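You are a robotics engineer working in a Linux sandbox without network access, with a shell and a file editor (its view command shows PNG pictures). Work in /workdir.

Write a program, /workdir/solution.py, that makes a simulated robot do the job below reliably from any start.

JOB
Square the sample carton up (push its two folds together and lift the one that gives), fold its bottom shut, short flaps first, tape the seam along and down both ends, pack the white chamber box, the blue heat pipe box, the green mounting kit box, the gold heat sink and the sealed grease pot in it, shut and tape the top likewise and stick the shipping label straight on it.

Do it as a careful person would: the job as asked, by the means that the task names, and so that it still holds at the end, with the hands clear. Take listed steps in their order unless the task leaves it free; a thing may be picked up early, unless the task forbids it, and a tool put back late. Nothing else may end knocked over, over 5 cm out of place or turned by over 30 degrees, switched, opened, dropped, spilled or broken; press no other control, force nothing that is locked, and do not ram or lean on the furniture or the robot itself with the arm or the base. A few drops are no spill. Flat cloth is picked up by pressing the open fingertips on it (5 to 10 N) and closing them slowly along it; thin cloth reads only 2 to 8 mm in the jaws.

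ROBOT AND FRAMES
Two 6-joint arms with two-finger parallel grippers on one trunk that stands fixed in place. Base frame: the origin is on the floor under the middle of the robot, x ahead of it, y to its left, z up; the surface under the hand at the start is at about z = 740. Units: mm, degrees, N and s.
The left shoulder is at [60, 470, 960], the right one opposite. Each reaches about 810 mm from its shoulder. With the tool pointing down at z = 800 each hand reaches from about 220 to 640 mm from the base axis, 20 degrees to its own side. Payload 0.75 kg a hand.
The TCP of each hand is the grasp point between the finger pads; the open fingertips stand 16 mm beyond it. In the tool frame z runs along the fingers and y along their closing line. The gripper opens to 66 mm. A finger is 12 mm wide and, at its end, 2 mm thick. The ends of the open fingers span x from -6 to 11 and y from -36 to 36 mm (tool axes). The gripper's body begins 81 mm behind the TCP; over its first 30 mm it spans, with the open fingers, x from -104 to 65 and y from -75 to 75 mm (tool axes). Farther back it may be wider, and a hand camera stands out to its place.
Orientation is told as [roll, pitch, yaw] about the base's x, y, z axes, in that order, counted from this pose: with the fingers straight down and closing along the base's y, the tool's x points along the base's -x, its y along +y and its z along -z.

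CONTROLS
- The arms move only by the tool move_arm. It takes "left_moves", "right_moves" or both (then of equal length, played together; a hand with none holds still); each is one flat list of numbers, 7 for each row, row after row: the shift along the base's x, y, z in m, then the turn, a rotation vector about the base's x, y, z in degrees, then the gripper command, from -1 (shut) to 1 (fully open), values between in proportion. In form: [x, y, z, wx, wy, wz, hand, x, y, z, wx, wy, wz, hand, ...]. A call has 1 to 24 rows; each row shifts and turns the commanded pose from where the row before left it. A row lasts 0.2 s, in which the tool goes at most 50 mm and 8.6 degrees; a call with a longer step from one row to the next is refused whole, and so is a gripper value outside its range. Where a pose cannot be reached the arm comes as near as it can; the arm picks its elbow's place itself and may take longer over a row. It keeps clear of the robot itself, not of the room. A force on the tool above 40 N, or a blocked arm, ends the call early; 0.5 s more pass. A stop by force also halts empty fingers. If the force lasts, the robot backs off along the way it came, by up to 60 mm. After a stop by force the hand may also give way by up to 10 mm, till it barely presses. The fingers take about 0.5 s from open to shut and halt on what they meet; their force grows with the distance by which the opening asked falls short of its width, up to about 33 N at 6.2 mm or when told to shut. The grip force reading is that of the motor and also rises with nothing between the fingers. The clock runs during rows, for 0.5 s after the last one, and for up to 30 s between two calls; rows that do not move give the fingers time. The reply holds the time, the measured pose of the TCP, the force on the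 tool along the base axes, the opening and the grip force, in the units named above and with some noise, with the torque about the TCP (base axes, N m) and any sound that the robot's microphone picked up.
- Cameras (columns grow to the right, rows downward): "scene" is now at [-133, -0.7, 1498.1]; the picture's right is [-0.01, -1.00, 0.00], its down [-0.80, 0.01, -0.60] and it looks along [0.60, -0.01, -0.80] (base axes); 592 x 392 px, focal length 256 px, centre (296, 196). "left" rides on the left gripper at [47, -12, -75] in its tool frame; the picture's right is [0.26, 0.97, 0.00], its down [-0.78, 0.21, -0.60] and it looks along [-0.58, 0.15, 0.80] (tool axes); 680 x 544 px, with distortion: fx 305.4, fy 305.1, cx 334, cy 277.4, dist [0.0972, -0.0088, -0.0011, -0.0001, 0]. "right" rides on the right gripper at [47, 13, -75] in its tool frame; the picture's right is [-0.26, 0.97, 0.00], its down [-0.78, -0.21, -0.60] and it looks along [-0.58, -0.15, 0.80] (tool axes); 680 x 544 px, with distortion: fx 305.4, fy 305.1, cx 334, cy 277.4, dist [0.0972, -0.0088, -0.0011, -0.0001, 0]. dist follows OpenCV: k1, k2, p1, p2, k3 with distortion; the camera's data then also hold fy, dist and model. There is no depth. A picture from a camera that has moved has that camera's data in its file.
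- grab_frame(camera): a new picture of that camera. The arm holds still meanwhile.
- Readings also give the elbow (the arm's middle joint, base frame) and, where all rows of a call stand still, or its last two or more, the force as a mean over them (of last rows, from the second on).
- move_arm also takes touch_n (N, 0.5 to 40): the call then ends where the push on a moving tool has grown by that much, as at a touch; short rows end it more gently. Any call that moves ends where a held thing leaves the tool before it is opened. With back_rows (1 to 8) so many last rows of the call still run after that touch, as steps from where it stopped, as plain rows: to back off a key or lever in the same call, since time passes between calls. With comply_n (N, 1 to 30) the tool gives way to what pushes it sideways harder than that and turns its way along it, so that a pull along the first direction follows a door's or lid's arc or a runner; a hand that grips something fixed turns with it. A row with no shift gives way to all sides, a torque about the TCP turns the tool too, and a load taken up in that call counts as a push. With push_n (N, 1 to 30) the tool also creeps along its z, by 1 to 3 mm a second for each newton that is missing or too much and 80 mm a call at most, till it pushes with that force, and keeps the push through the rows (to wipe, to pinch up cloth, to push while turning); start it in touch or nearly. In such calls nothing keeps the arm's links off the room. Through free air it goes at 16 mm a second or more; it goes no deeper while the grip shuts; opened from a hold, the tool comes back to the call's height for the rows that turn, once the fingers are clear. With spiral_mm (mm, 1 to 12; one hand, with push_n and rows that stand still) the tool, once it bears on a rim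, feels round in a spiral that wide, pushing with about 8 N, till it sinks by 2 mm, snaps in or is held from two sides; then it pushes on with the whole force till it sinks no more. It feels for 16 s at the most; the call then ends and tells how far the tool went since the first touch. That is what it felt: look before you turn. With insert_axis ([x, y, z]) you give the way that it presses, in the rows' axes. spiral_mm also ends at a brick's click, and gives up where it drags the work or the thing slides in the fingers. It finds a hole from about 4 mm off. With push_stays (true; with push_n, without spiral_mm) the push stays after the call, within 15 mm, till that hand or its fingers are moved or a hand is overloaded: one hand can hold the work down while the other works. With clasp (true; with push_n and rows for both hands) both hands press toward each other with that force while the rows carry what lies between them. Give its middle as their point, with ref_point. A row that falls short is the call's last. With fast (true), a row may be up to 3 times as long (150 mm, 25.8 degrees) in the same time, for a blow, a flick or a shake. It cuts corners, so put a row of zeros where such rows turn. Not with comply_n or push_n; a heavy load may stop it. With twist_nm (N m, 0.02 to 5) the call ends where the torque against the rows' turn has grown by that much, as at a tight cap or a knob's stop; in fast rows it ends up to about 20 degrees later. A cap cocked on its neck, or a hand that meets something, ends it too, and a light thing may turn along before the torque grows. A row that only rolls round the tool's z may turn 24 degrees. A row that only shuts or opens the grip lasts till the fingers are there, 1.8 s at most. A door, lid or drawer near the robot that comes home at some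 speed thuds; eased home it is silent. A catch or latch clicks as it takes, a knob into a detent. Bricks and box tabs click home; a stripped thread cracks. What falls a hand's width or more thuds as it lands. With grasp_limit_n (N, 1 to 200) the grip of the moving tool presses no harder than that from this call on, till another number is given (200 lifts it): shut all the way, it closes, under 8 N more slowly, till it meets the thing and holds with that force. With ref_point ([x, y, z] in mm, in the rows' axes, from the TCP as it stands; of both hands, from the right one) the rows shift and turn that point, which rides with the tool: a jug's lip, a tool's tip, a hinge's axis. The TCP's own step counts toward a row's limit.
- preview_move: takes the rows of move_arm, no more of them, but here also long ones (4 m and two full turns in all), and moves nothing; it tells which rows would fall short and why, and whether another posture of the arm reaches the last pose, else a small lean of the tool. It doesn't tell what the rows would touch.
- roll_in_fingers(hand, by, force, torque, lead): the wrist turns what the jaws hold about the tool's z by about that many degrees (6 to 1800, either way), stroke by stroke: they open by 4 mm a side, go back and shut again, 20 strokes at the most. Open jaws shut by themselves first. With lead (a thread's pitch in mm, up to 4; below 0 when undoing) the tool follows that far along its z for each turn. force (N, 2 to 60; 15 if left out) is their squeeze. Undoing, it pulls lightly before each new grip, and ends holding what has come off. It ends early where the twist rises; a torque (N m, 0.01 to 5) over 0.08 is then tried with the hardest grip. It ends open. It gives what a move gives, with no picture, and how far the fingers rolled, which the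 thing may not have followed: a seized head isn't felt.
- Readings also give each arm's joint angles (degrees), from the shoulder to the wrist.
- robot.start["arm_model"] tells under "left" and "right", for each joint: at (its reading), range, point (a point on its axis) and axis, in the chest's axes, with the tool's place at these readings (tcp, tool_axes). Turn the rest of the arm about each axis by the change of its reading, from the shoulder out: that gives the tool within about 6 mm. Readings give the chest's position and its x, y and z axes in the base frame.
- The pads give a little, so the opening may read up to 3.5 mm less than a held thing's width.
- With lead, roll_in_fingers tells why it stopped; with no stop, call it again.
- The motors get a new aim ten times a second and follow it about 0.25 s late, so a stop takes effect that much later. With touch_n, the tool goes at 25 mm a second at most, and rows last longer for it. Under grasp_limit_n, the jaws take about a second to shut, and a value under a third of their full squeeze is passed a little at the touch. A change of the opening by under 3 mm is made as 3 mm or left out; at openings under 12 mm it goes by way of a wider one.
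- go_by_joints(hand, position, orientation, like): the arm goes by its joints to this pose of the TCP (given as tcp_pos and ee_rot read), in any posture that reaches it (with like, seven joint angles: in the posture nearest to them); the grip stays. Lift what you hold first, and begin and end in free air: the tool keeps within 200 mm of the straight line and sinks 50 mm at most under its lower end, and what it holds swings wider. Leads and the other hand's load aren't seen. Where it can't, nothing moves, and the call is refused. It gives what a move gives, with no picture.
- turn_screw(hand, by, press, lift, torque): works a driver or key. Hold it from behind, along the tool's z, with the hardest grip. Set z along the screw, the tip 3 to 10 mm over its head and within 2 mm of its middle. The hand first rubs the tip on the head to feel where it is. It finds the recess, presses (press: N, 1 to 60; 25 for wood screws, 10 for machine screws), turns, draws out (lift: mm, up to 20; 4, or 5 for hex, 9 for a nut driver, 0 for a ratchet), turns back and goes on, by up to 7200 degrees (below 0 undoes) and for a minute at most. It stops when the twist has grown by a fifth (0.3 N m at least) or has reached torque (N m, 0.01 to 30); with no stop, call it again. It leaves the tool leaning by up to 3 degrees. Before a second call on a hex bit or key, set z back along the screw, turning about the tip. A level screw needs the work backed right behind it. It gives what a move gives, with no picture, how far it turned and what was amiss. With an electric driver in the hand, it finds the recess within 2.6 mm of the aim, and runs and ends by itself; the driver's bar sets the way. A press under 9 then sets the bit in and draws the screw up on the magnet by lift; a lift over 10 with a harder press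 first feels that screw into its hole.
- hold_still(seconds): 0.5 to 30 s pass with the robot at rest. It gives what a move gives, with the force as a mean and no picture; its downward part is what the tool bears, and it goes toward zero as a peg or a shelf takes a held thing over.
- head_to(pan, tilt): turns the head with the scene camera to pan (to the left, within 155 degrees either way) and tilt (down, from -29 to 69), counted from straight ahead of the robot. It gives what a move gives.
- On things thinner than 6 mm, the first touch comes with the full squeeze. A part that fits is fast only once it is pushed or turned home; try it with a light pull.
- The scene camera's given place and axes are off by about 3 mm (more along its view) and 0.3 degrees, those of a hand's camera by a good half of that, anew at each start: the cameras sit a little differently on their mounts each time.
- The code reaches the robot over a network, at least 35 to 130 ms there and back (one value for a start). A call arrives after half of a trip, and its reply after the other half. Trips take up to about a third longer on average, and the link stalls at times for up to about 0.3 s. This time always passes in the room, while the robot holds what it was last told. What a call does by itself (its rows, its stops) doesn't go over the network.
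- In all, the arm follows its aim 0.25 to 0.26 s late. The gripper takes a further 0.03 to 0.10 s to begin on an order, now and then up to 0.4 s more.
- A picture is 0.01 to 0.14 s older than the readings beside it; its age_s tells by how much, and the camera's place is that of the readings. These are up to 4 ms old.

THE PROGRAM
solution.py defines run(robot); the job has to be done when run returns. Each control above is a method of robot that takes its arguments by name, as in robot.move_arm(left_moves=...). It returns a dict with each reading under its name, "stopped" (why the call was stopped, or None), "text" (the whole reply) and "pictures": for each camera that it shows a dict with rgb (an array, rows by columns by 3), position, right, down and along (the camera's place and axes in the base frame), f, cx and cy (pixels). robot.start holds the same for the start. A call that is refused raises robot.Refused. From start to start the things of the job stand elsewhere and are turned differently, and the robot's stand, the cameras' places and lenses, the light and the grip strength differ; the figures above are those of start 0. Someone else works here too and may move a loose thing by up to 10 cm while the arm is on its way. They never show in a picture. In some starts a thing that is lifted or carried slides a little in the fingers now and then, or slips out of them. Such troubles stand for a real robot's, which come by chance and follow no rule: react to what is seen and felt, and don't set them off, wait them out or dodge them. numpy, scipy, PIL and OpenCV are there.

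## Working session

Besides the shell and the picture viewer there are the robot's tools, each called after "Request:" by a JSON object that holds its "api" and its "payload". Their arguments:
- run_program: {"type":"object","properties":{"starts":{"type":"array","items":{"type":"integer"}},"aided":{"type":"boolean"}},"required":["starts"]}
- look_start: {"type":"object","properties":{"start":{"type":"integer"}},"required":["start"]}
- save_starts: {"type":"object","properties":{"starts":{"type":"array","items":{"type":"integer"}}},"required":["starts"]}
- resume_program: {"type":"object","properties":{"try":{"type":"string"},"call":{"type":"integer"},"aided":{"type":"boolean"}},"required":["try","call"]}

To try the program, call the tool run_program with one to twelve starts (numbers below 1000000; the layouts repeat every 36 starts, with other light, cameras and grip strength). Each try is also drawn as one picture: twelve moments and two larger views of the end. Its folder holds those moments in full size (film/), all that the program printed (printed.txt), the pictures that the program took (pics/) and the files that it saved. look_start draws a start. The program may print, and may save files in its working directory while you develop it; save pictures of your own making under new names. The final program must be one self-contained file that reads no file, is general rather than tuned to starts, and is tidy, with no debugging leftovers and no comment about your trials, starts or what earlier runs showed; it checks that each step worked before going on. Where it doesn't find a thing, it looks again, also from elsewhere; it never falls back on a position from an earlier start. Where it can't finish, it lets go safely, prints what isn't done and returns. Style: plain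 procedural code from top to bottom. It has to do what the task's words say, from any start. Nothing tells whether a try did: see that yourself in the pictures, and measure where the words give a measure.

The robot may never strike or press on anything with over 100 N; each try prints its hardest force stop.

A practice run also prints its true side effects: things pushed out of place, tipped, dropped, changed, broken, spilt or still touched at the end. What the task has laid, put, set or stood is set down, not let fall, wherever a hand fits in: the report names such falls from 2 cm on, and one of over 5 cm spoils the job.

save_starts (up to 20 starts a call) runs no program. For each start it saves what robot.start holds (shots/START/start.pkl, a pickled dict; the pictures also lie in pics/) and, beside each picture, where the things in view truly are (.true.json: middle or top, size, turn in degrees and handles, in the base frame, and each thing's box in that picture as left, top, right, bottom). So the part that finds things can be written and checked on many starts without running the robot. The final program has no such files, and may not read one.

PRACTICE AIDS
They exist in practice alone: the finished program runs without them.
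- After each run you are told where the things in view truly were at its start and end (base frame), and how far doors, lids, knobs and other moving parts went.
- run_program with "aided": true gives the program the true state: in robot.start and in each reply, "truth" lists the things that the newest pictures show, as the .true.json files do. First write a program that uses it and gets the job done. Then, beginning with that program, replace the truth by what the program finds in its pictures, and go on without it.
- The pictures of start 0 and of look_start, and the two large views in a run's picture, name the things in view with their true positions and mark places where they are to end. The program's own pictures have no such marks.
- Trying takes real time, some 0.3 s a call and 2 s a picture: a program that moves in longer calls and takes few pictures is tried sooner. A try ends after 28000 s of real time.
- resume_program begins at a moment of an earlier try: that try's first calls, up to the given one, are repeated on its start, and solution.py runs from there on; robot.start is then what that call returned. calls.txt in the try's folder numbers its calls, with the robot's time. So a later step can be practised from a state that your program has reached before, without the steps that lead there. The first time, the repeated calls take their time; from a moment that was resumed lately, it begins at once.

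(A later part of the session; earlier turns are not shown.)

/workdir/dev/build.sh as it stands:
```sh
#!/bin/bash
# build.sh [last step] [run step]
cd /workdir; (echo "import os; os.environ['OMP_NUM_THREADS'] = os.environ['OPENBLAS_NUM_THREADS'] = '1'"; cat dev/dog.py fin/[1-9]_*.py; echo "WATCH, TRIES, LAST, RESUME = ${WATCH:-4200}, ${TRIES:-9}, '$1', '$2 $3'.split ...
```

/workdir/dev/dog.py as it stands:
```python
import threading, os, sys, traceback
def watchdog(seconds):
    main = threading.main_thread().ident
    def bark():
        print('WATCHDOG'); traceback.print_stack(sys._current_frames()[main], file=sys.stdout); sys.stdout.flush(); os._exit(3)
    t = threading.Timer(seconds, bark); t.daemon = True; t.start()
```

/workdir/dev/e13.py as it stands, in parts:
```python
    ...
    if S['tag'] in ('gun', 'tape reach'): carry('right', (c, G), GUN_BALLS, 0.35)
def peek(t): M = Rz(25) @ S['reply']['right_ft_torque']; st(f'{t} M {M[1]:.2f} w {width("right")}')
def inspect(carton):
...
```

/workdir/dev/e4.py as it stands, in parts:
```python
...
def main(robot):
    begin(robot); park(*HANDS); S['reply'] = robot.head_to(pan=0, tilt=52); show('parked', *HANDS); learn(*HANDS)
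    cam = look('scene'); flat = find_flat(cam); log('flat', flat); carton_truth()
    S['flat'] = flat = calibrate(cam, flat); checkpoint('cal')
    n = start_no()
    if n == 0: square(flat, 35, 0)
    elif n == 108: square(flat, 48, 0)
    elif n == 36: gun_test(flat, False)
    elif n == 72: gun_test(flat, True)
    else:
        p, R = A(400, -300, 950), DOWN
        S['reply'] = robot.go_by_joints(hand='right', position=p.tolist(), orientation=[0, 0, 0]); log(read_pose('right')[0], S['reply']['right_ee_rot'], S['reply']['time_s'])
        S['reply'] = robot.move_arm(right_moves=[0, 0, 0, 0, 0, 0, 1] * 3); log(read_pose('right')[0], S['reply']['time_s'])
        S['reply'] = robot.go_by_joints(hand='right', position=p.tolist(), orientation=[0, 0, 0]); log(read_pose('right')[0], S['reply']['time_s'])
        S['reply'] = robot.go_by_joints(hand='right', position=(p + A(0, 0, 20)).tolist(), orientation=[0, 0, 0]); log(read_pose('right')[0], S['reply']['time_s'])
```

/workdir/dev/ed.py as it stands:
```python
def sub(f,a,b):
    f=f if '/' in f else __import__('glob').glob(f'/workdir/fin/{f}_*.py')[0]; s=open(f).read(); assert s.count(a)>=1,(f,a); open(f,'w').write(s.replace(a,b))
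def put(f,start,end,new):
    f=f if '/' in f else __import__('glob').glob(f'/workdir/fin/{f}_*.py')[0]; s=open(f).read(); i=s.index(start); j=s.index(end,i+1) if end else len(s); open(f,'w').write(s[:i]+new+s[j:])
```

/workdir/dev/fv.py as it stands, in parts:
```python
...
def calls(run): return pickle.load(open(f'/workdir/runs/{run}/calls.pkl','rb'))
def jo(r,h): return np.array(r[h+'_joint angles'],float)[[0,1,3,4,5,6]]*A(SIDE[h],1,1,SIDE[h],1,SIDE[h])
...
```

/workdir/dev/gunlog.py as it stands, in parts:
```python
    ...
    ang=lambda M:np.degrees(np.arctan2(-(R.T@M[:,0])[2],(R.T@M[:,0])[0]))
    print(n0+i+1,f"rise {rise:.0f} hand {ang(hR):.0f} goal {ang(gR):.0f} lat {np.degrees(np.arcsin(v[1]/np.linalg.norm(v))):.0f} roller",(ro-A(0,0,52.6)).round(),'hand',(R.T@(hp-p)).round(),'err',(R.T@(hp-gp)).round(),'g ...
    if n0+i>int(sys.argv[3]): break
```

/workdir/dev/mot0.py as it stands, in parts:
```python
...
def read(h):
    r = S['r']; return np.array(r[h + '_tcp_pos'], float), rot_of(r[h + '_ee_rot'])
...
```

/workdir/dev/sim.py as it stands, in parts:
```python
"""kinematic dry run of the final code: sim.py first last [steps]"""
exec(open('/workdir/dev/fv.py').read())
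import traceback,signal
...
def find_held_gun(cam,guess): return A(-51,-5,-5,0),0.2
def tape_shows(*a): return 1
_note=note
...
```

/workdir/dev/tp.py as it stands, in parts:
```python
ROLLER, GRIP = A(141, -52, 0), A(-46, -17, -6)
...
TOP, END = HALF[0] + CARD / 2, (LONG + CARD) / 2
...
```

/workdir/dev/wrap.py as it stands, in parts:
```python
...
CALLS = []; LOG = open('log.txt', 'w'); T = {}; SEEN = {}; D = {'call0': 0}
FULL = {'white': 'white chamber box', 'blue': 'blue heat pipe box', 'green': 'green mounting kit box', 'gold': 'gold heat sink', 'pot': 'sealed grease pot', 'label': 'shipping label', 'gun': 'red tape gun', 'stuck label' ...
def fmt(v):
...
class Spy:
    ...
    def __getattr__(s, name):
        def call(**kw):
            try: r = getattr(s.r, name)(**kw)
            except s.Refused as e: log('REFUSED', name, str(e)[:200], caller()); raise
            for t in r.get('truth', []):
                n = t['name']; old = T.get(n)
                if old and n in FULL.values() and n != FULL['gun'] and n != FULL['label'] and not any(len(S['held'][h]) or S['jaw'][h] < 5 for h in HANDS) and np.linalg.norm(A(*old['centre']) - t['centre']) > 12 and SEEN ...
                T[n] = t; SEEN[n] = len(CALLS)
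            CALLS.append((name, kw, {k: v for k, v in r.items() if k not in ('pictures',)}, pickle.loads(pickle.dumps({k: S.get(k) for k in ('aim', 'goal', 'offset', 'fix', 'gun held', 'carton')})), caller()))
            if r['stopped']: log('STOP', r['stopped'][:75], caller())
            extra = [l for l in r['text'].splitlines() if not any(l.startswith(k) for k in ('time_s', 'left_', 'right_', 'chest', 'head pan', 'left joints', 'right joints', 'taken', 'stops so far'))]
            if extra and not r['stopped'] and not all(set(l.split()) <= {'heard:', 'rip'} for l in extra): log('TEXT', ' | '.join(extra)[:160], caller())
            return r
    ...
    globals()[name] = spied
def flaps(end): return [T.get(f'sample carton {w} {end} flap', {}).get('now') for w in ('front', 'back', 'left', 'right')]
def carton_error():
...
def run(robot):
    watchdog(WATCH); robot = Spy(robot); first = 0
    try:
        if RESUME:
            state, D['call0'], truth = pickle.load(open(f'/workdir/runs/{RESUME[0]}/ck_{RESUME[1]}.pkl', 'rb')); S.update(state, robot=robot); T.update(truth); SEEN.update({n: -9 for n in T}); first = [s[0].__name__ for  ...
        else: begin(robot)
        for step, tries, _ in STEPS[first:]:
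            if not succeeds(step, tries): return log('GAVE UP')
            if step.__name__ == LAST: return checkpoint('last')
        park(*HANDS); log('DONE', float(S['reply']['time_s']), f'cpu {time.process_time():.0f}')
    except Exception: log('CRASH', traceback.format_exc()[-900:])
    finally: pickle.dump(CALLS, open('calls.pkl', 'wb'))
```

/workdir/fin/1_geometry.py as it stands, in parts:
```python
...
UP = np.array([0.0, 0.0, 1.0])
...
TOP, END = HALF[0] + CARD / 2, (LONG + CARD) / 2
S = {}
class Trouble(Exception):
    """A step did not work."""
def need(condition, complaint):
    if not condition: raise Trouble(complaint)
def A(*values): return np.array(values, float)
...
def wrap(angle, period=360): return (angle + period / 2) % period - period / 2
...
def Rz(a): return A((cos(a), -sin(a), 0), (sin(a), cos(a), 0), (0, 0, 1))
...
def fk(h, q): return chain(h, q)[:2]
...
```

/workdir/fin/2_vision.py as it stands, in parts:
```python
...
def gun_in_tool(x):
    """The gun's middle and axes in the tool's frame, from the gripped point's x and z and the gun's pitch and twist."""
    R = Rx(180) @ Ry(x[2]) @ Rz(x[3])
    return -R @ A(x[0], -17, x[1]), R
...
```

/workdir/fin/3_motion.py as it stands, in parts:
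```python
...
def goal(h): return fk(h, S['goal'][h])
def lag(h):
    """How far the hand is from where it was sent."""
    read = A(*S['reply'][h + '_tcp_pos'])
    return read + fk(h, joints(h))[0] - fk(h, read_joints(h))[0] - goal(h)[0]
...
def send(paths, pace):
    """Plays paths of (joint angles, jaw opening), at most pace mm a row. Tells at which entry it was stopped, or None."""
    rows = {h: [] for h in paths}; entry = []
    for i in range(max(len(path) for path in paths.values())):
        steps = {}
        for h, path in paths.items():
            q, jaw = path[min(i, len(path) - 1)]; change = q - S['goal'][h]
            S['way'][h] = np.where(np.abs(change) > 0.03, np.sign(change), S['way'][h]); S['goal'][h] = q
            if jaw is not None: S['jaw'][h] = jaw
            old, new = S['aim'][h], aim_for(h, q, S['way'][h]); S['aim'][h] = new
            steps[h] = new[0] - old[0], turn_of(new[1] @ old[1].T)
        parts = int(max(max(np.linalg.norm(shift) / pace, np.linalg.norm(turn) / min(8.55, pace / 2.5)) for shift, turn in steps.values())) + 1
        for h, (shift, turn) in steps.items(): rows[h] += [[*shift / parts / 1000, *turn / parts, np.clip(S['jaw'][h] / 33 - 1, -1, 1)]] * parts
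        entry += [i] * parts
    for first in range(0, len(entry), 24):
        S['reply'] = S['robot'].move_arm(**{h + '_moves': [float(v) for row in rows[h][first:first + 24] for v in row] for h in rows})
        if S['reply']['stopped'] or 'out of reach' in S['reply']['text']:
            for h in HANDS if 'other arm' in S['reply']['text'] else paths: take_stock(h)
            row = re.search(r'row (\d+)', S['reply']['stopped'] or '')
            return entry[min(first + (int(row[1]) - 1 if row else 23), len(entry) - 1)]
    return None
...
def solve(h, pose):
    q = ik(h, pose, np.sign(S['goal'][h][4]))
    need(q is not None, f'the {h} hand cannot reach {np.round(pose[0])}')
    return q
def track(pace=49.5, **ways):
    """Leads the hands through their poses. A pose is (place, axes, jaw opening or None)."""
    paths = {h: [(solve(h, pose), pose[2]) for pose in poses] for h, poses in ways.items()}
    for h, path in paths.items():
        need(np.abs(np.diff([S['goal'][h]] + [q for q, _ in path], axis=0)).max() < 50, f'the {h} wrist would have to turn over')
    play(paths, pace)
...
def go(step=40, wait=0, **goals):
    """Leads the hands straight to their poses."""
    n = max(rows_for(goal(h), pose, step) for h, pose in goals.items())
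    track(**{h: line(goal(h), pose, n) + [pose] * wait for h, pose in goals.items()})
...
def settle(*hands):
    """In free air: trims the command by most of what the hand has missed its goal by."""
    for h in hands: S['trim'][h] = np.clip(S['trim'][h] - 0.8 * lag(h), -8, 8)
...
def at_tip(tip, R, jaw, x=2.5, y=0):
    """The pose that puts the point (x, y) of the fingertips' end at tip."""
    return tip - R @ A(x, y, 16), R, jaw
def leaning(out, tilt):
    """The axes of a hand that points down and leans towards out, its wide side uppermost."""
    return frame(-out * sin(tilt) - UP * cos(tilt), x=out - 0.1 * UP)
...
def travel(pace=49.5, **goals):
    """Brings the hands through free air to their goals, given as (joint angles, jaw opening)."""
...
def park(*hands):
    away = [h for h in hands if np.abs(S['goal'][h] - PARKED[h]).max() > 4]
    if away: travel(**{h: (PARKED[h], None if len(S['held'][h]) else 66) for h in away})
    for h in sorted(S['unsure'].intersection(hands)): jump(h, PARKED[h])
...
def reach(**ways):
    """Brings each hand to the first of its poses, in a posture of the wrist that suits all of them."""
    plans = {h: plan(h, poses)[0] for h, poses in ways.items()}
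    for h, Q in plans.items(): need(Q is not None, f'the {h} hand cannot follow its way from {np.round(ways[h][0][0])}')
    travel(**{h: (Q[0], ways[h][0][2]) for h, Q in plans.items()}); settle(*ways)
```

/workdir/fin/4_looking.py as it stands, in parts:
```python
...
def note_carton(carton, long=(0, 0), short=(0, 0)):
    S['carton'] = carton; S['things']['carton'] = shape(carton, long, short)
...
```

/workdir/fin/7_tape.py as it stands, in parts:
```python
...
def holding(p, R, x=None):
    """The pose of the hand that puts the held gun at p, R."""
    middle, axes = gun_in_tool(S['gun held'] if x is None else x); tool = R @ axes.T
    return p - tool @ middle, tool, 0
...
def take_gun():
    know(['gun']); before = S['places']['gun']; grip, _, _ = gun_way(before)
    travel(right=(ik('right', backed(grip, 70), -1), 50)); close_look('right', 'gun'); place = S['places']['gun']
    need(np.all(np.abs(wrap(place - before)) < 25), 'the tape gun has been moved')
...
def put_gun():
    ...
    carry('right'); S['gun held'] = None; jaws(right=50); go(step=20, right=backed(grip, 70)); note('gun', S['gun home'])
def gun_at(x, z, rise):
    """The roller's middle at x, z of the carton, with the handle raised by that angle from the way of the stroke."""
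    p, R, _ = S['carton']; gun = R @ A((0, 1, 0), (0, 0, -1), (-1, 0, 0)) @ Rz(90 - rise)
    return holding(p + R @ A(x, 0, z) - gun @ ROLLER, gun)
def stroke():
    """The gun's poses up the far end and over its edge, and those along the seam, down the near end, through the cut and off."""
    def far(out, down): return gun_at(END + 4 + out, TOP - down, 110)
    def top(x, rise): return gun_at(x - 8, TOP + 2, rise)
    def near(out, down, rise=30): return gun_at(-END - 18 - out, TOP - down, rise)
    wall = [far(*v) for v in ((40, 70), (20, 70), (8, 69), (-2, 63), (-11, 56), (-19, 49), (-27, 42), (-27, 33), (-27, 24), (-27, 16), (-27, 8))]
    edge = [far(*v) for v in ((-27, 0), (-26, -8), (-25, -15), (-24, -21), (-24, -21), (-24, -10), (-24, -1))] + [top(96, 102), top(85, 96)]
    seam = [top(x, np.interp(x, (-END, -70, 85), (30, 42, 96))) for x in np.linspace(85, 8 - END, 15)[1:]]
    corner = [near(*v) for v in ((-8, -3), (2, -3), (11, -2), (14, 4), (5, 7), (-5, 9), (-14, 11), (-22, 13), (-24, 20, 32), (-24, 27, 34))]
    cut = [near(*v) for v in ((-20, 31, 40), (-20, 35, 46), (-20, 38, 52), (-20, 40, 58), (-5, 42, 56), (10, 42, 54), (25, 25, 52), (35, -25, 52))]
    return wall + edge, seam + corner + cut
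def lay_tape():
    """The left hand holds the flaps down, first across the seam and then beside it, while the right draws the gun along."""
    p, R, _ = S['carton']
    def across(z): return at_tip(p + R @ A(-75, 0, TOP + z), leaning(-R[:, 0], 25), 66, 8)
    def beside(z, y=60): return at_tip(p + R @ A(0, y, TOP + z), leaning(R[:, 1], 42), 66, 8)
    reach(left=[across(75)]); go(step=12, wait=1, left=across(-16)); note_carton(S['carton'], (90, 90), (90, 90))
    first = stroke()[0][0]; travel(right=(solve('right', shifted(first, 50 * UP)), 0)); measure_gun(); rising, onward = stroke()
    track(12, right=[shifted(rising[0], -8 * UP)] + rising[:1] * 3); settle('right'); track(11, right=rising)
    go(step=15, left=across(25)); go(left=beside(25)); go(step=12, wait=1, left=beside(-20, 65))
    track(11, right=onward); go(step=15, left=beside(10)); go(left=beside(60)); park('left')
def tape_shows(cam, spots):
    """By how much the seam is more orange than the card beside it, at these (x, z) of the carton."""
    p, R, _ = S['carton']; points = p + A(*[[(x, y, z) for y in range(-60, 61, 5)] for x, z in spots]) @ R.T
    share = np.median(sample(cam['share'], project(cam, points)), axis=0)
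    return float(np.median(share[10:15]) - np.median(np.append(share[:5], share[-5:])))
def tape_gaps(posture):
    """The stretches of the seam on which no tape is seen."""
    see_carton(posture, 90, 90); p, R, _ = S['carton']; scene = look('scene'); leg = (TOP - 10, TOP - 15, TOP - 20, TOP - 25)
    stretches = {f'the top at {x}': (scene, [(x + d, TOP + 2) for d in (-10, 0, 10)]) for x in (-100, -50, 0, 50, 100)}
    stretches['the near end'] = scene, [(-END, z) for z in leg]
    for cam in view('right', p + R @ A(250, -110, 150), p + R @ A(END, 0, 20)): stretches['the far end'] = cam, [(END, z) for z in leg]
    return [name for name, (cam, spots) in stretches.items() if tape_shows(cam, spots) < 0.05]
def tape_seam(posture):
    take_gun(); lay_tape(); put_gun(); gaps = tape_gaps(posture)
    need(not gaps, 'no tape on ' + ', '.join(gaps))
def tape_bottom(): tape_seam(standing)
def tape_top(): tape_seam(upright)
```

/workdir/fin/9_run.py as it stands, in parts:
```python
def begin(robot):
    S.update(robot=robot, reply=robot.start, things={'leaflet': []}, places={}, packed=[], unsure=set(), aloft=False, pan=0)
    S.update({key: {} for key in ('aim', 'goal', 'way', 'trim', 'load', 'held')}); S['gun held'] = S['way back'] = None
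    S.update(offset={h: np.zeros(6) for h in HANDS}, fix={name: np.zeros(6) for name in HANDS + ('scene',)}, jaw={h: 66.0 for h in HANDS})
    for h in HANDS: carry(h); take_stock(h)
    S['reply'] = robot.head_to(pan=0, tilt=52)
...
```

```bash
cd /workdir; cat > dev/gl.py <<'E'
"""gl.py run first last [call0]: roller in the carton's frame, commanded / believed / true; twist about the tool's z"""
exec(open('/workdir/dev/fv.py').read())
C=calls(sys.argv[1]); o=int(sys.argv[4]) if len(sys.argv)>4 else 0
def I(v): return str(np.round(v).astype(int).tolist()).replace(',','')
for i in range(int(sys.argv[2])-o,min(len(C),int(sys.argv[3])-o)+1):
    name,kw,r,st,who=C[i-1]
    if name!='move_arm' or 'right_moves' not in kw or st['gun held'] is None: continue
    T={t['name']:t for t in r.get('truth',[])}; g=T.get('red tape gun'); c=T.get('sample carton'); cp,cR,_=st['carton']; m,G=gun_in_tool(st['gun held'])
    def roller(q): p,R=fk('right',q); return cR.T@(p+R@(m+G@ROLLER)-cp)-A(0,0,TOP),np.degrees(np.arctan2(*(cR.T@R@G@A(-1,0,0))[[2,0]]*A(1,-1)))
    q=jo(r,'right')+st['offset']['right']; a,ra=roller(st['goal']['right']); b,rb=roller(q); s=''
    if g:
        u=cR.T@(A(*g['handles'][0])-g['centre']); rise=np.degrees(np.arctan2(u[2],-u[0]))+10.8; Gt=A((0,1,0),(0,0,-1),(-1,0,0))@Rz(90-rise)
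        s=f"true {I(cR.T@(A(*g['centre'])-cp)+Gt@ROLLER-A(0,0,TOP))} {rise:.0f}"
    if np.abs(b[1])>60: continue
    tw=fk('right',jo(r,'right'))[1][:,2]@r['right_ft_torque']
    print(i+o,'cmd',I(a[::2]),f'{ra:.0f}','bel',I(b[::2]),f'{rb:.0f}',s,'F',I((cR.T@r['right_force'])[::2]),f'T {tw:.2f}',r['right_width'],' '.join(l[6:] for l in r['text'].splitlines() if l.startswith('heard')))
E
python3 dev/gl.py 027_start3 122 182 | cut -c1-170; cat dev/tp.py | head -70; python3 - <<'E'
exec(open('/workdir/dev/fv.py').read())
for run in ('022_start108','024_start108'):
    C=calls(run); print(run,len(C))
    for i,c in enumerate(C):
        name,kw,r,st=c[:4]
        if name!='move_arm' or 'right_moves' not in kw or not 20<r['right_width']<30: continue
        T={t['name']:t for t in r.get('truth',[])}; g=T.get('red tape gun'); ca=T.get('sample carton')
        if not g or not ca: continue
        yaw=ca['yaw']; R=Rz(yaw); p=A(*ca['centre'])+85*R[:,1]
        if abs(wrap(yaw))>90: R=Rz(yaw+180)
        u=R.T@(A(*g['handles'][0])-g['centre']); rise=np.degrees(np.arctan2(u[2],-u[0]))+10.8; Gt=A((0,1,0),(0,0,-1),(-1,0,0))@Rz(90-rise)
        ro=R.T@(A(*g['centre'])-p)+Gt@ROLLER-A(0,0,TOP); hR=fk('right',jo(r,'right'))[1]
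        if abs(ro[1])<30: print(i,ro.round(),round(rise),'T %.2f'%(hR[:,2]@r['right_ft_torque']),r['right_width'],(R.T@r['right_force']).round(),' '.join(l[6:] for l in r['text'].splitlines() if l.startswith('heard')))
E
```

```text
125 cmd [166 -20] 110 bel [164 -28] 110 true [173 4 -28] 109 F [-10 -2] T -0.11 21.6 
127 cmd [166 -70] 110 bel [162 -77] 110 true [162 2 -69] 112 F [3 -11] T 0.02 21.6 
128 cmd [77 2] 96 bel [108 16] 110 true [108 -1 20] 111 F [1 -1] T -0.09 21.7  rip, rip
129 cmd [77 2] 96 bel [76 4] 96 true [69 -3 12] 99 F [8 -5] T 0.08 21.7  rip
133 cmd [-175 25] 52 bel [-34 8] 56 true [-43 -5 10] 59 F [1 -4] T -0.06 21.7  snap
134 cmd [-175 25] 52 bel [-152 -6] 31 true [-162 -5 -6] 33 F [4 -2] T 0.22 21.7  rip, snap
135 cmd [-175 25] 52 bel [-154 -36] 54 true [-171 -7 -36] 59 F [4 -4] T 0.22 21.8 
136 cmd [-175 25] 52 bel [-174 24] 53 true [-188 -6 25] 57 F [0 -11] T 0.20 21.8 
167 cmd [166 -20] 110 bel [163 -29] 110 true [173 8 -27] 109 F [-10 -4] T -0.08 21.6 
169 cmd [166 -70] 110 bel [165 -78] 110 true [180 -6 -83] 107 F [1 -10] T 0.04 21.6 
170 cmd [77 2] 96 bel [105 20] 110 true [126 -5 11] 104 F [1 -5] T 0.06 21.7 
171 cmd [77 2] 96 bel [93 -2] 94 true [134 -6 -7] 82 F [14 -6] T -0.82 23.2  rip, rip
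175 cmd [-175 25] 52 bel [-36 3] 58 true [-18 -2 10] 53 F [1 0] T 0.03 21.7  rip
176 cmd [-175 25] 52 bel [-155 -3] 31 true [-144 -2 10] 27 F [5 0] T 0.15 21.7  snap
177 cmd [-175 25] 52 bel [-147 -22] 51 true [-106 -3 9] 37 F [4 3] T -0.61 24.0  rip, rip
178 cmd [-175 25] 52 bel [-179 23] 53 true [-162 -3 31] 49 F [0 -11] T 0.26 21.7 
ROLLER, GRIP = A(141, -52, 0), A(-46, -17, -6)
GUN_BALLS = np.array([(x, -17, 0, 15) for x in (-140, -115, -90, -65)] + [(33 + 30 * c, 8 + 30 * s, 0, 30) for c, s in map(cs, range(0, 360, 60))] + [(100, -30, 0, 30), (128, -42, 0, 29)], float)
def gun_grip(gun, lean=-12, roll=0, twist=0): return gun[0] + gun[1] @ GRIP, gun[1] @ Rz(twist) @ Rx(roll) @ Ry(-lean) @ DOWN @ Rz(180), 50
def carry(h, thing, shape, kg):
    """Notes that the hand holds a thing, given as (middle, rotation) in the tool's frame."""
    S['in hand'] = thing; S['load'][h] = thing[0], kg; S['held'][h] = np.column_stack([thing[0] + shape[:, :3] @ thing[1].T, shape[:, 3]])
def holding(p, R):
    """The pose of the hand that puts the held thing at p, R."""
    T = R @ S['in hand'][1].T; return p - T @ S['in hand'][0], T, 0
CORNER = A(141, -63, -29)
def rolled(gun, by, up=0):
    """The hand that holds the gun rolled up from its side, the roller's end still on the table."""
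    R = gun[1] @ Rx(by); return holding(gun[0] + gun[1] @ CORNER - R @ CORNER + up * A(0, 0.45, 1), Rz(-up / 7) @ R)
def gun_way(gun):
    grip = next(g for g in (gun_grip(gun, -10, r) + (r,) for r in range(4, 30, 2)) if all(ik('right', *backed(g, d)[:2], margin=3, sides=[-1]) is not None and ik('right', *backed(g, d)[:2], sides=[-1])[3] < 0 for d in (0, 70)))
    flat = gun_grip(gun, -10)
    return grip[:3], (flat[1].T @ (gun[0] - flat[0]), flat[1].T @ gun[1]), [(r, 0) for r in np.linspace(grip[3], 57, 8)] + [(57, z) for z in (10, 30, 60, 100, 140)]
def take_gun(gun):
    grip, thing, way = gun_way(gun)
    tag('gun reach'); travel(right=(ik('right', *backed(grip, 70)[:2], sides=[-1]), 50)); settle('right')
    tag('gun'); go(step=15, wait=1, right=grip); brief('at gun', 'right'); jaws(right=0, wait=4); S['things'].pop('red'); brief('shut', 'right')
    carry('right', thing, GUN_BALLS, 0.1); track(14, right=[rolled(gun, *w) for w in way[:8]]); brief('rolled', 'right')
    carry('right', thing, GUN_BALLS, 0.35); track(25, right=[rolled(gun, *w) for w in way[8:]])
def put_gun(gun):
    grip, thing, way = gun_way(gun)
    tag('back reach'); travel(right=(solve('right', *rolled(gun, *way[-1])[:2]), 0))
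    tag('back'); track(25, right=[rolled(gun, *w) for w in way[:7:-1]]); S['load']['right'] = thing[0], 0.1; track(14, right=[rolled(gun, *w) for w in way[7::-1]] + [(grip[0], grip[1], 0)])
    S['load']['right'], S['held']['right'] = (np.zeros(3), 0), np.zeros((0, 4)); jaws(right=50, wait=3); go(step=20, right=backed(grip, 70))
def gun_at(carton, x, z, rise, y=0):
    """The roller's middle at x, z of the carton, the handle raised by that angle from the way of the stroke."""
    p, R = carton[:2]; G = R @ np.column_stack([A(0, 0, -1), A(1, 0, 0), A(0, -1, 0)]) @ Rz(90 - rise)
    return holding(p + R @ A(x, y, z) - G @ ROLLER, G)
TOP, END = HALF[0] + CARD / 2, (LONG + CARD) / 2
def stroke(carton):
    def far(out, down, rise=110): return gun_at(carton, END + 4 + out, TOP - down, rise)
    def top(x, rise): return gun_at(carton, x - 8, TOP + 2, rise)
    def near(out, down, rise=30): return gun_at(carton, -END - 18 - out, TOP - down, rise)
    return {'start': [far(*v) for v in ((40, 70), (20, 70), (8, 69), (-2, 63), (-11, 56), (-19, 49), (-27, 42))],
            'leg': [far(-27, z) for z in (33, 24, 16, 8)],
            'edge': [far(*v) for v in ((-27, 0), (-26, -8), (-25, -15), (-24, -21), (-24, -21), (-24, -10), (-24, -1))] + [top(96, 102), top(85, 96)],
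            'along': [top(x, np.interp(x, (-END, -70, 85), (30, 42, 96))) for x in np.linspace(85, -END + 8, 15)[1:]],
            'corner': [near(*v) for v in ((-8, -3), (2, -3), (11, -2), (14, 4), (5, 7), (-5, 9), (-14, 11), (-22, 13))],
            'down': [near(-24, z, a) for z, a in ((20, 32), (27, 34))],
            'cut': [near(-20, z, a) for z, a in ((31, 40), (35, 46), (38, 52), (40, 58))],
            'off': [near(*v) for v in ((-5, 42, 56), (10, 42, 54), (25, 25, 52), (35, -25, 52))]}
def across(carton, z):
    p, R = carton[:2]; return at_tip(p + R @ A(-75, 0, TOP + z), leaning(-R[:, 0], 25), 66, 8)
def aside(carton, z):
    p, R = carton[:2]; return at_tip(p + R @ A(0, 60, TOP + z), leaning(R[:, 1], 42), 66, 8)
def heard(): return ' '.join(l for l in S['reply']['text'].splitlines() if l.startswith('heard'))
def tape(carton):
    parts = stroke(carton); first = parts['start'][0]
    tag('hold reach'); reach(left=[across(carton, 75)]); settle('left')
    tag('hold'); go(step=12, wait=1, left=across(carton, -16)); st('held')
    tag('tape reach'); travel(right=(solve('right', *shifted(first, 50 * UP)[:2]), 0)); track(12, right=[shifted(first, -8 * UP)] + [first] * 3); measure_gun(); settle('right'); checkpoint('ready')
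    tape2(carton)
def tape2(carton):
    for name, part in stroke(carton).items():
        if name == 'along':
            tag('change'); go(step=15, left=across(carton, 25)); go(left=aside(carton, 25)); go(step=12, wait=1, left=shifted(aside(carton, -20), 5 * carton[1][:, 1])); peek('changed')
        tag(name); track(11, right=part); peek(name)
    go(step=15, left=aside(carton, 10)); go(left=aside(carton, 60))
022_start108 35Traceback (most recent call last):
  File "<stdin>", line 13, in <module>
KeyError: 'text'
```

```bash
cd /workdir; cp -r fin fin_bak1; python3 - <<'E'
exec(open('dev/ed.py').read())
sub('3',"""        if S['reply']['stopped'] or 'out of reach'""","""        S['snaps'] += S['reply']['text'].count('snap')
        if S['reply']['stopped'] or 'out of reach'""")
sub('9',"aloft=False, pan=0)","aloft=False, pan=0, snaps=0)")
put('7','def gun_at(','def tape_shows','''def gun_at(x, z, rise):
    """The roller's middle at x of the carton and z over its top, with the handle raised by that angle from the way of the stroke."""
    p, R, _ = S['carton']; gun = R @ A((0, 1, 0), (0, 0, -1), (-1, 0, 0)) @ Rz(90 - rise)
    return holding(p + R @ A(x, 0, TOP + z) - gun @ ROLLER, gun)
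def twist():
    """The torque of the carton on the gun, about the hand's axis; it is negative where the roller is pushed back."""
    R = goal('right')[1]; weight = np.cross(R @ S['load']['right'][0] / 1000, -3.9 * UP)
    return float(R[:, 2] @ (A(*S['reply']['right_ft_torque']) - weight))
def roll(states): track(11, right=[gun_at(*state) for state in states])
def roll_until(states, least):
    """Goes on state by state till the twist has risen to least, and tells the state."""
    for state in states:
        roll([state] * 2)
        if twist() > least: return state
    raise Trouble('the roller did not get round the edge')
def up_far_end():
    """Rolls the tape up the far end and onto the top. Tells by how much the top is higher than the hand makes it."""
    roll([(END + x, z, 110) for x, z in ((24, -70), (12, -69), (2, -63), (-7, -56), (-15, -49), (-23, -42), (-23, -33), (-23, -24), (-23, -16), (-23, -8))])
    _, z, _ = roll_until([(END - 23, z, 110) for z in range(0, 46, 4)], -0.3)
    roll([(END - 17, z, 108), (END - 17, z / 2, 105), (END - 19, 2, 102), (END - 24, -2, 98), (85, -4, 92), (85, -4, 92)])
    return float(np.clip(lag('right')[2] - 14, -6, 10))
def along_top(high):
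    """Rolls the tape along the seam, the deeper the lower the handle, as the gun then gives in the fingers."""
    def state(x):
        rise = np.interp(x, (-END, -70, 85), (32, 44, 92))
        return x, high + np.interp(rise, (32, 45, 60, 80), (-14, -12, -7, -4)), rise
    roll([state(x) for x in np.linspace(75, -END, 19)])
    return roll_until([state(-END - x) for x in range(4, 56, 4)], -0.25)
def down_near_end(x, z, _):
    """Brings the roller back against the near end, rolls down it, and tips the gun till its blade cuts."""
    x, z, _ = roll_until([(x + by, z + min(0.6 * by, 15), 30) for by in range(14, 60, 4)], 0.55)
    roll([(x + 4, z - down, 30 + down / 8) for down in range(4, 29, 8)]); whole = S['snaps'] == 0
    for rise in range(40, 65, 6):
        roll([(x + 2, z - 16 - rise / 3, rise)] * 2)
        if S['snaps'] > (not whole) * 99: break
    roll([(x - 14, z - 38, rise - 2), (x - 30, z - 36, 52), (x - 45, z - 20, 50), (x - 52, 25, 50)])
    return whole
def lay_tape():
    """The left hand holds the flaps down, first across the seam and then beside it, while the right draws the gun along."""
    p, R, _ = S['carton']; S['snaps'] = 0
    def across(z): return at_tip(p + R @ A(-75, 0, TOP + z), leaning(-R[:, 0], 25), 66, 8)
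    def beside(z, y=60): return at_tip(p + R @ A(0, y, TOP + z), leaning(R[:, 1], 42), 66, 8)
    reach(left=[across(75)]); go(step=12, wait=1, left=across(-16)); note_carton(S['carton'], (90, 90), (90, 90))
    travel(right=(solve('right', gun_at(END + 44, -20, 110)), 0)); roll([(END + 44, z, 110) for z in (-74, -68, -68, -68)]); settle('right')
    high = up_far_end()
    go(step=15, left=across(25)); go(left=beside(25)); go(step=12, wait=1, left=beside(-20, 65))
    whole = down_near_end(*along_top(high)); go(step=15, left=beside(10)); go(left=beside(60)); park('left')
    return whole
''')
sub('7',"take_gun(); lay_tape(); put_gun(); gaps = tape_gaps(posture)","take_gun(); whole = lay_tape(); put_gun(); gaps = tape_gaps(posture)")
sub('7',"""join(gaps))
""","""join(gaps)); need(whole, 'the tape parted on the way')
""")
E
grep -n "snap" runs/022_start108/log.txt runs/024_start108/log.txt | cut -c1-150; sed -i 's/S.update(state, robot=robot);/S.update(state, robot=robot); S.setdefault("snaps", 0);/' dev/wrap.py; TRIES=1 dev/build.sh tape_bottom 027_start3 tape_bottom
```

```text
runs/022_start108/log.txt:15:[72] TEXT heard: snap
runs/024_start108/log.txt:3:[199] TEXT heard: snap rip
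runs/024_start108/log.txt:15:[208] TEXT heard: snap
```

Request:
{"api": "resume_program", "payload": {"try": "027_start3", "call": 113, "aided": true}}

```text
start 3: the program ran to its end; ended at 357 s after 60 calls; force stops 0; side effects: none; picture: runs/028_start3/film.png
truly, at the start (base frame, mm): sample carton middle [392.0, 21.0, 742.0], turned -77.0 degrees; white chamber box middle [340.0, 269.0, 754.0], turned -87.0 degrees; sample carton inside top [348.0, 11.0, 828.0], turned -77.0 degrees; blue heat pipe box middle [562.0, 331.0, 753.0], turned 173.0 degrees; green mounting kit box middle [344.0, 384.0, 755.0], turned 21.0 degrees; gold heat sink middle [592.0, 235.0, 755.0], turned 132.0 degrees; sealed grease pot middle [492.0, 418.0, 757.0], turned 88.0 degrees; shipping label middle [738.0, -257.0, 815.0], turned -119.0 degrees; sample carton left bottom flap middle [296.0, 35.0, 749.0], turned to 0.0 degrees (shut 90.0, open 0.0); sample carton front bottom flap middle [301.0, -1.0, 742.0], turned to 0.0 degrees (shut 90.0, open 0.0); sample carton back bottom flap middle [340.0, -166.0, 752.0], turned to 0.0 degrees (shut 90.0, open 0.0); sample carton left wall middle [384.0, 56.0, 749.0], turned to 2.0 degrees (shut 90.0, open 0.0); sample carton left top flap middle [471.0, 77.0, 749.0], turned to 0.0 degrees (shut 90.0, open 0.0); sample carton back wall middle [431.0, -144.0, 752.0], turned to 178.0 degrees (shut 90.0, open 0.0); sample carton front top flap middle [483.0, 43.0, 742.0], turned to 0.0 degrees (shut 90.0, open 0.0); sample carton back top flap middle [523.0, -122.0, 752.0], turned to 0.0 degrees (shut 90.0, open 0.0)
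truly, at the end (base frame, mm): sample carton middle [312.0, -123.0, 876.0], turned -22.0 degrees; white chamber box middle [324.0, 495.0, 754.0], turned 1.0 degrees; sample carton inside top [345.0, -42.0, 921.0], turned -22.0 degrees; blue heat pipe box middle [562.0, 331.0, 753.0], turned 173.0 degrees; green mounting kit box middle [344.0, 384.0, 755.0], turned 21.0 degrees; gold heat sink middle [592.0, 235.0, 755.0], turned 132.0 degrees; sealed grease pot middle [492.0, 418.0, 757.0], turned 88.0 degrees; shipping label middle [738.0, -257.0, 815.0], turned -119.0 degrees; sample carton front bottom flap middle [329.0, -83.0, 927.0], turned to 89.9 degrees (shut 90.0, open 0.0); red tape gun middle [477.0, -377.0, 769.0], turned 10.0 degrees; sample carton right bottom flap middle [418.0, -72.0, 923.0], turned to 90.0 degrees (shut 90.0, open 0.0); sample carton right wall middle [458.0, -89.0, 876.0], turned to 89.6 degrees (shut 90.0, open 0.0); sample carton front top flap middle [313.0, -121.0, 783.0], turned to 1.8 degrees (shut 90.0, open 0.0); sample carton left bottom flap middle [273.0, -13.0, 923.0], turned to 90.0 degrees (shut 90.0, open 0.0); sample carton back bottom flap middle [363.0, -2.0, 927.0], turned to 90.3 degrees (shut 90.0, open 0.0); sample carton right top flap middle [458.0, -89.0, 787.0], turned to 0.0 degrees (shut 90.0, open 0.0)
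truly, parts that move: sample carton left bottom flap turns from 90 (shut) to 0 (open) degrees: 0 at the start, 0 to 147 on the way, 90 at the end; sample carton front bottom flap turns from 90 (shut) to 0 (open) degrees: 0 at the start, -1.5 to 90.3 on the way, 89.9 at the end; sample carton back bottom flap turns from 90 (shut) to 0 (open) degrees: 0 at the start, -1.5 to 90.3 on the way, 90.3 at the end; sample carton left wall turns from 90 (shut) to 0 (open) degrees: 2 at the start, 2 to 135 on the way, 89.6 at the end; sample carton left top flap turns from 90 (shut) to 0 (open) degrees: 0 at the start, 0 to 0 on the way, -0 at the end; sample carton back wall turns from 90 (shut) to 0 (open) degrees: 178 at the start, 45 to 178 on the way, 89.9 at the end; sample carton front top flap turns from 90 (shut) to 0 (open) degrees: 0 at the start, 0 to 4.2 on the way, 1.8 at the end; sample carton back top flap turns from 90 (shut) to 0 (open) degrees: 0 at the start, -1.7 to 0.4 on the way, -0.7 at the end
```

```bash
cd /workdir; R=$(ls runs | tail -1); echo $R; cut -c1-150 runs/$R/log.txt | grep -v "TEXT heard"; python3 dev/gl.py $R 114 300 113
```

```text
028_start3
113 == tape_bottom 238 cpu 1
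117 see gun 1 [466 -383 10] 0.35 err [-3 -2 0]
122 held [-56 -10 -7 -1.6] 0.22 22 err(e a z) [8 -7 1]
165 carton [348 -44 -23 90] [88 88] 1.01 err [4 0 1] -1 [90 90 90 90]
169 tape [0.41 0.42 0.43 0.43 0.43 0.01 0.23] [the near end]
169 TROUBLE no tape on the near end @ tape_seam<tape_bottom
173 GAVE UP
125 cmd [166 -20] 110 bel [164 -28] 110 true [171 7 -26] 110 F [-10 -3] T -0.09 21.6 
126 cmd [166 -68] 110 bel [164 -77] 110 true [171 8 -76] 109 F [1 -11] T -0.00 21.6 
127 cmd [99 -8] 110 bel [114 -14] 108 true [132 4 -18] 103 F [5 -12] T -0.71 22.0  rip
128 cmd [99 0] 110 bel [114 -6] 108 true [132 4 -10] 103 F [6 -12] T -0.62 22.0 
129 cmd [99 4] 110 bel [114 -3] 108 true [132 4 -7] 103 F [4 -12] T -0.58 22.0 
130 cmd [99 8] 110 bel [106 10] 109 true [123 6 7] 105 F [3 -9] T -0.24 22.0 
131 cmd [85 -4] 92 bel [106 5] 89 true [124 2 6] 85 F [13 -2] T -0.84 21.8  rip
135 cmd [-122 -17] 32 bel [-8 2] 61 true [3 3 10] 58 F [4 -3] T -0.24 21.8  rip, rip
136 cmd [-122 -17] 32 bel [-115 -4] 30 true [-109 3 11] 27 F [5 3] T -0.54 21.8  rip, rip, rip
137 cmd [-126 -17] 32 bel [-119 -4] 30 true [-113 4 11] 27 F [5 4] T -0.52 21.8  rip
138 cmd [-130 -17] 32 bel [-123 -4] 30 true [-118 4 10] 27 F [5 2] T -0.45 21.8 
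139 cmd [-134 -17] 32 bel [-127 -4] 30 true [-122 4 9] 27 F [5 2] T -0.47 21.8 
140 cmd [-138 -17] 32 bel [-131 -4] 30 true [-125 4 11] 27 F [5 2] T -0.51 21.8 
141 cmd [-142 -17] 32 bel [-135 -4] 30 true [-130 4 8] 27 F [5 3] T -0.54 21.8 
142 cmd [-146 -17] 32 bel [-139 -4] 30 true [-132 4 11] 27 F [5 2] T -0.47 21.8 
143 cmd [-150 -17] 32 bel [-142 -4] 30 true [-138 4 9] 27 F [5 2] T -0.49 21.8  rip
144 cmd [-154 -17] 32 bel [-146 -5] 30 true [-142 4 9] 27 F [5 2] T -0.47 21.8 
145 cmd [-158 -17] 32 bel [-151 -4] 30 true [-144 3 11] 27 F [6 2] T -0.47 21.8 
146 cmd [-162 -17] 32 bel [-156 -4] 30 true [-149 3 11] 27 F [4 2] T -0.37 21.8 
147 cmd [-166 -17] 32 bel [-166 -9] 32 true [-161 2 2] 29 F [3 1] T -0.05 21.7 
148 cmd [-170 -17] 32 bel [-170 -17] 33 true [-170 2 -10] 32 F [5 -2] T 0.26 21.7 
149 cmd [-156 -9] 30 bel [-162 -12] 32 true [-168 -1 -13] 34 F [-9 -10] T 0.81 22.1 
150 cmd [-152 -37] 33 bel [-159 -40] 35 true [-168 -3 -42] 38 F [-5 1] T 0.75 22.3 
151 cmd [-154 -38] 40 bel [-158 -42] 42 true [-168 -2 -43] 45 F [-8 -10] T 0.67 22.3 
152 cmd [-154 -40] 46 bel [-160 -42] 48 true [-168 -2 -41] 50 F [-7 -10] T 0.66 22.3  snap
153 cmd [-208 25] 50 bel [-208 24] 51 true [-215 -1 25] 53 F [-1 -12] T 0.24 22.3 
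```

```bash
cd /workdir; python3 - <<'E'
exec(open('/workdir/dev/fv.py').read())
C=calls('028_start3')
for i,c in enumerate(C):
    T={t['name']:t for t in c[2].get('truth',[])}; ca=T.get('sample carton')
    if ca and (i==0 or np.linalg.norm(A(*ca['centre'])-last)>1): print(i+114,ca['centre'],ca['yaw'],c[4]); last=A(*ca['centre'])
E
ls runs/028_start3/pics | tail; python3 - <<'E'
import cv2,glob,numpy as np
fs=sorted(glob.glob('/workdir/runs/028_start3/pics/*.png'))
sc=[f for f in fs if 'scene' in f][-1]; r=[f for f in fs if 'right' in f][-1]
a=cv2.resize(cv2.imread(sc)[120:290,220:420],None,fx=3.2,fy=3.2,interpolation=cv2.INTER_CUBIC); b=cv2.imread(r)
cv2.imwrite('/workdir/v/a.png',np.hstack([a,b]))
E
```

```text
114 [338.0, -134.0, 876.0] -23.0 travel<take_gun<tape_seam
124 [337.0, -135.0, 876.0] -23.0 lay_tape<tape_seam<tape_bottom
132 [315.0, -123.0, 876.0] -22.0 lay_tape<tape_seam<tape_bottom
133 [312.0, -122.0, 876.0] -22.0 lay_tape<tape_seam<tape_bottom
134 [311.0, -126.0, 876.0] -22.0 lay_tape<tape_seam<tape_bottom
154 [312.0, -123.0, 876.0] -22.0 lay_tape<tape_seam<tape_bottom
147_right.json
147_right.png
153_right.json
153_right.png
201_scene.json
201_scene.png
202_scene.json
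202_scene.png
205_right.json
205_right.png
```

View /workdir/v/a.png

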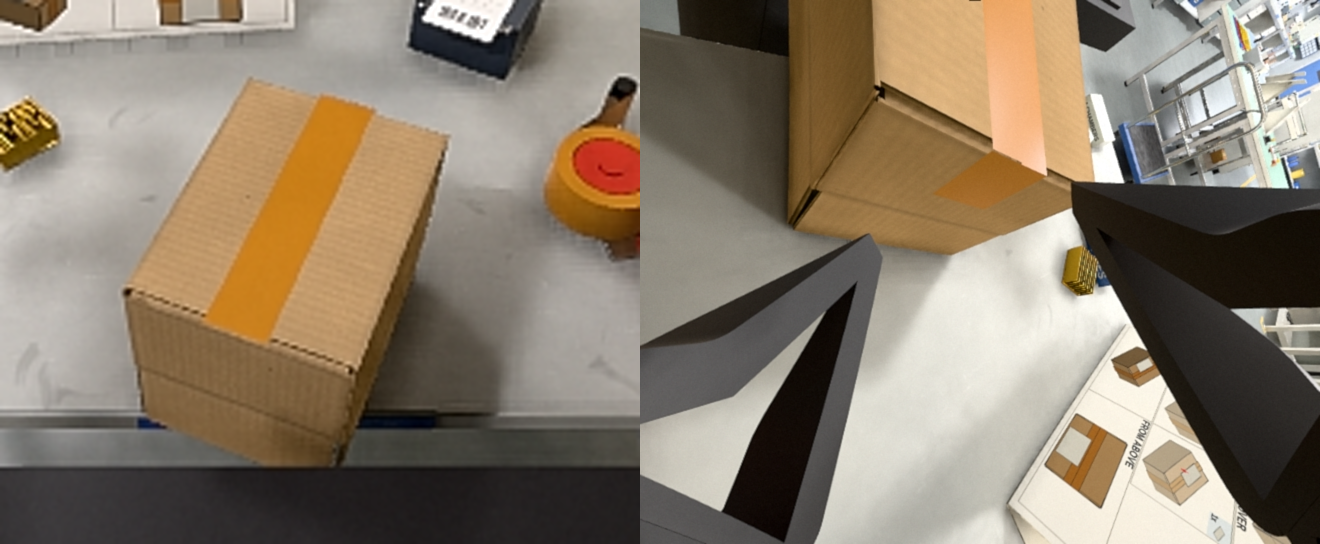

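```bash
cd /workdir; python3 - <<'E'
exec(open('/workdir/dev/fv.py').read())
for run in ('019_start108','020_start108','022_start108','024_start108'):
    C=calls(run); print(run,len(C))
    for i,c in enumerate(C):
        name,kw,r,st=c[:4]
        if name!='move_arm' or 'right_moves' not in kw or not 20<r['right_width']<30: continue
        T={t['name']:t for t in r.get('truth',[])}; g=T.get('red tape gun'); ca=T.get('sample carton')
        if not g or not ca: continue
        yaw=ca['yaw']; R=Rz(yaw); p=A(*ca['centre'])+87*R[:,1]
        if abs(wrap(yaw))>90: R=Rz(yaw+180)
        u=R.T@(A(*g['handles'][0])-g['centre']); rise=np.degrees(np.arctan2(u[2],-u[0]))+10.8; Gt=A((0,1,0),(0,0,-1),(-1,0,0))@Rz(90-rise)
        ro=R.T@(A(*g['centre'])-p)+Gt@ROLLER-A(0,0,TOP); hR=fk('right',jo(r,'right'))[1]
        if abs(ro[1])<30 and ro[2]<15 and abs(ro[0])<150: print(' ',i,ro.round(),round(rise),'T %.2f'%(hR[:,2]@r['right_ft_torque']),r['right_width'])
E
grep -h "heard" runs/0{19,20,22,24}_start108/log.txt | cut -c1-100 | head -40
```

```text
019_start108 34
  1 [-137.   -2.  -40.] 44 T 0.71 22.0
  3 [-138.   -3.  -85.] 45 T 0.64 22.0
  5 [-149.   -3.  -77.] 54 T 0.61 22.0
020_start108 20
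  1 [-137.   -2.  -41.] 48 T 0.86 22.6
  2 [-138.   -0.  -32.] 49 T 0.87 22.8
  3 [-143.   -3.  -84.] 48 T 0.48 23.0
022_start108 35
  0 [134.  -7. -66.] 102 T -0.89 22.6
  1 [132.  -5. -21.] 102 T -0.75 22.6
  2 [71. -3. 14.] 100 T 0.23 22.0
  6 [-16.   8.  11.] 56 T -0.58 21.9
  7 [-102.   11.   10.] 29 T -0.61 21.9
  8 [-137.   13.  -50.] 41 T 0.93 23.6
  9 [-142.   11.  -81.] 49 T 0.43 23.4
024_start108 33
[86] TEXT heard: snap
[70] TEXT heard: rip
[71] TEXT heard: snap
[72] TEXT heard: rip snap
[59] TEXT heard: rip
[60] TEXT heard: rip rip rip
[64] TEXT heard: rip rip rip
[65] TEXT heard: rip rip rip
[66] TEXT heard: rip
[72] TEXT heard: snap
[198] TEXT heard: rip
[199] TEXT heard: snap rip
[200] TEXT heard: rip rip rip
[204] TEXT heard: rip rip rip
[205] TEXT heard: rip rip
[206] TEXT heard: rip
[207] TEXT heard: rip
[208] TEXT heard: snap
```

```bash
cd /workdir; python3 - <<'E'
exec(open('dev/ed.py').read())
put('7','def up_far_end(','def lay_tape(','''def up_far_end():
    """Rolls the tape up the far end and onto the top."""
    roll([(END + x, z, 110) for x, z in ((24, -70), (12, -69), (2, -63), (-7, -56), (-15, -49), (-24, -42), (-26, -33), (-27, -24), (-28, -16), (-28, -8))])
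    _, z, _ = roll_until([(END - 28, z, 110) for z in range(4, 50, 4)], -0.3)
    for z in (z + 9, z + 18, z + 27):
        roll([(END - 26, z, 110), (END - 24, z, 110), (END - 22, z / 2, 106), (END - 23, 0, 102), (END - 28, -5, 98), (85, -6, 92), (85, -6, 92)])
        if twist() > -0.45: return
        roll([(END - 24, 0, 104)])
    raise Trouble('the roller did not get onto the top')
def along_top():
    """Rolls the tape along the seam and off its end. The lower the handle, the more the gun gives, so the deeper it is led."""
    def state(x):
        rise = np.interp(x, (-END, -70, 85), (32, 44, 92))
        return x, np.interp(rise, (32, 45, 60, 80), (-20, -18, -13, -7)), rise
    roll([state(x) for x in np.linspace(75, -END, 19)])
    return roll_until([state(-END - x) for x in range(5, 70, 4)], -0.25)
def down_near_end(x, z, _):
    """Brings the roller back against the near end, rolls down it, and tips the gun till its blade cuts. Tells if the strip is whole."""
    x, z, _ = roll_until([(x + by, z + min(0.6 * by, 15), 30) for by in range(10, 60, 4)], 0.5)
    roll([(x + by, z + up, 30) for by, up in ((7, 4), (14, 7), (16, 1), (18, -6), (20, -14), (20, -14))]); before = S['snaps']
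    for rise in range(36, 65, 6):
        roll([(x + 18, z - 8 - rise / 4, rise)] * 2)
        if S['snaps'] > before: break
    roll([(x, z - 24, rise), (x - 16, z - 26, rise), (x - 32, z - 24, 50), (x - 45, z - 10, 50), (x - 52, 25, 50)])
    return before == 0
''')
sub('7',"high = up_far_end()","up_far_end()")
sub('7',"along_top(high)","along_top()")
s=open('dev/gl.py').read()
s=s.replace("s=f\"true {I(cR.T@(A(*g['centre'])-cp)+Gt@ROLLER-A(0,0,TOP))} {rise:.0f}\"","cc=min((A(*c['centre'])+k*86*cR[:,1] for k in (-1,1)),key=lambda v:np.linalg.norm(v-cp)) if c else cp; s=f\"true {I(cR.T@(A(*g['centre'])-cc)+Gt@ROLLER-A(0,0,TOP))} {rise:.0f} c{I((cR.T@(cc-cp))[:2])}\"")
s=s.replace(",'F',I((cR.T@r['right_force'])[::2])","")
open('dev/gl.py','w').write(s)
E
TRIES=1 dev/build.sh tape_bottom 027_start3 tape_bottom
```

```text
(no output)
```

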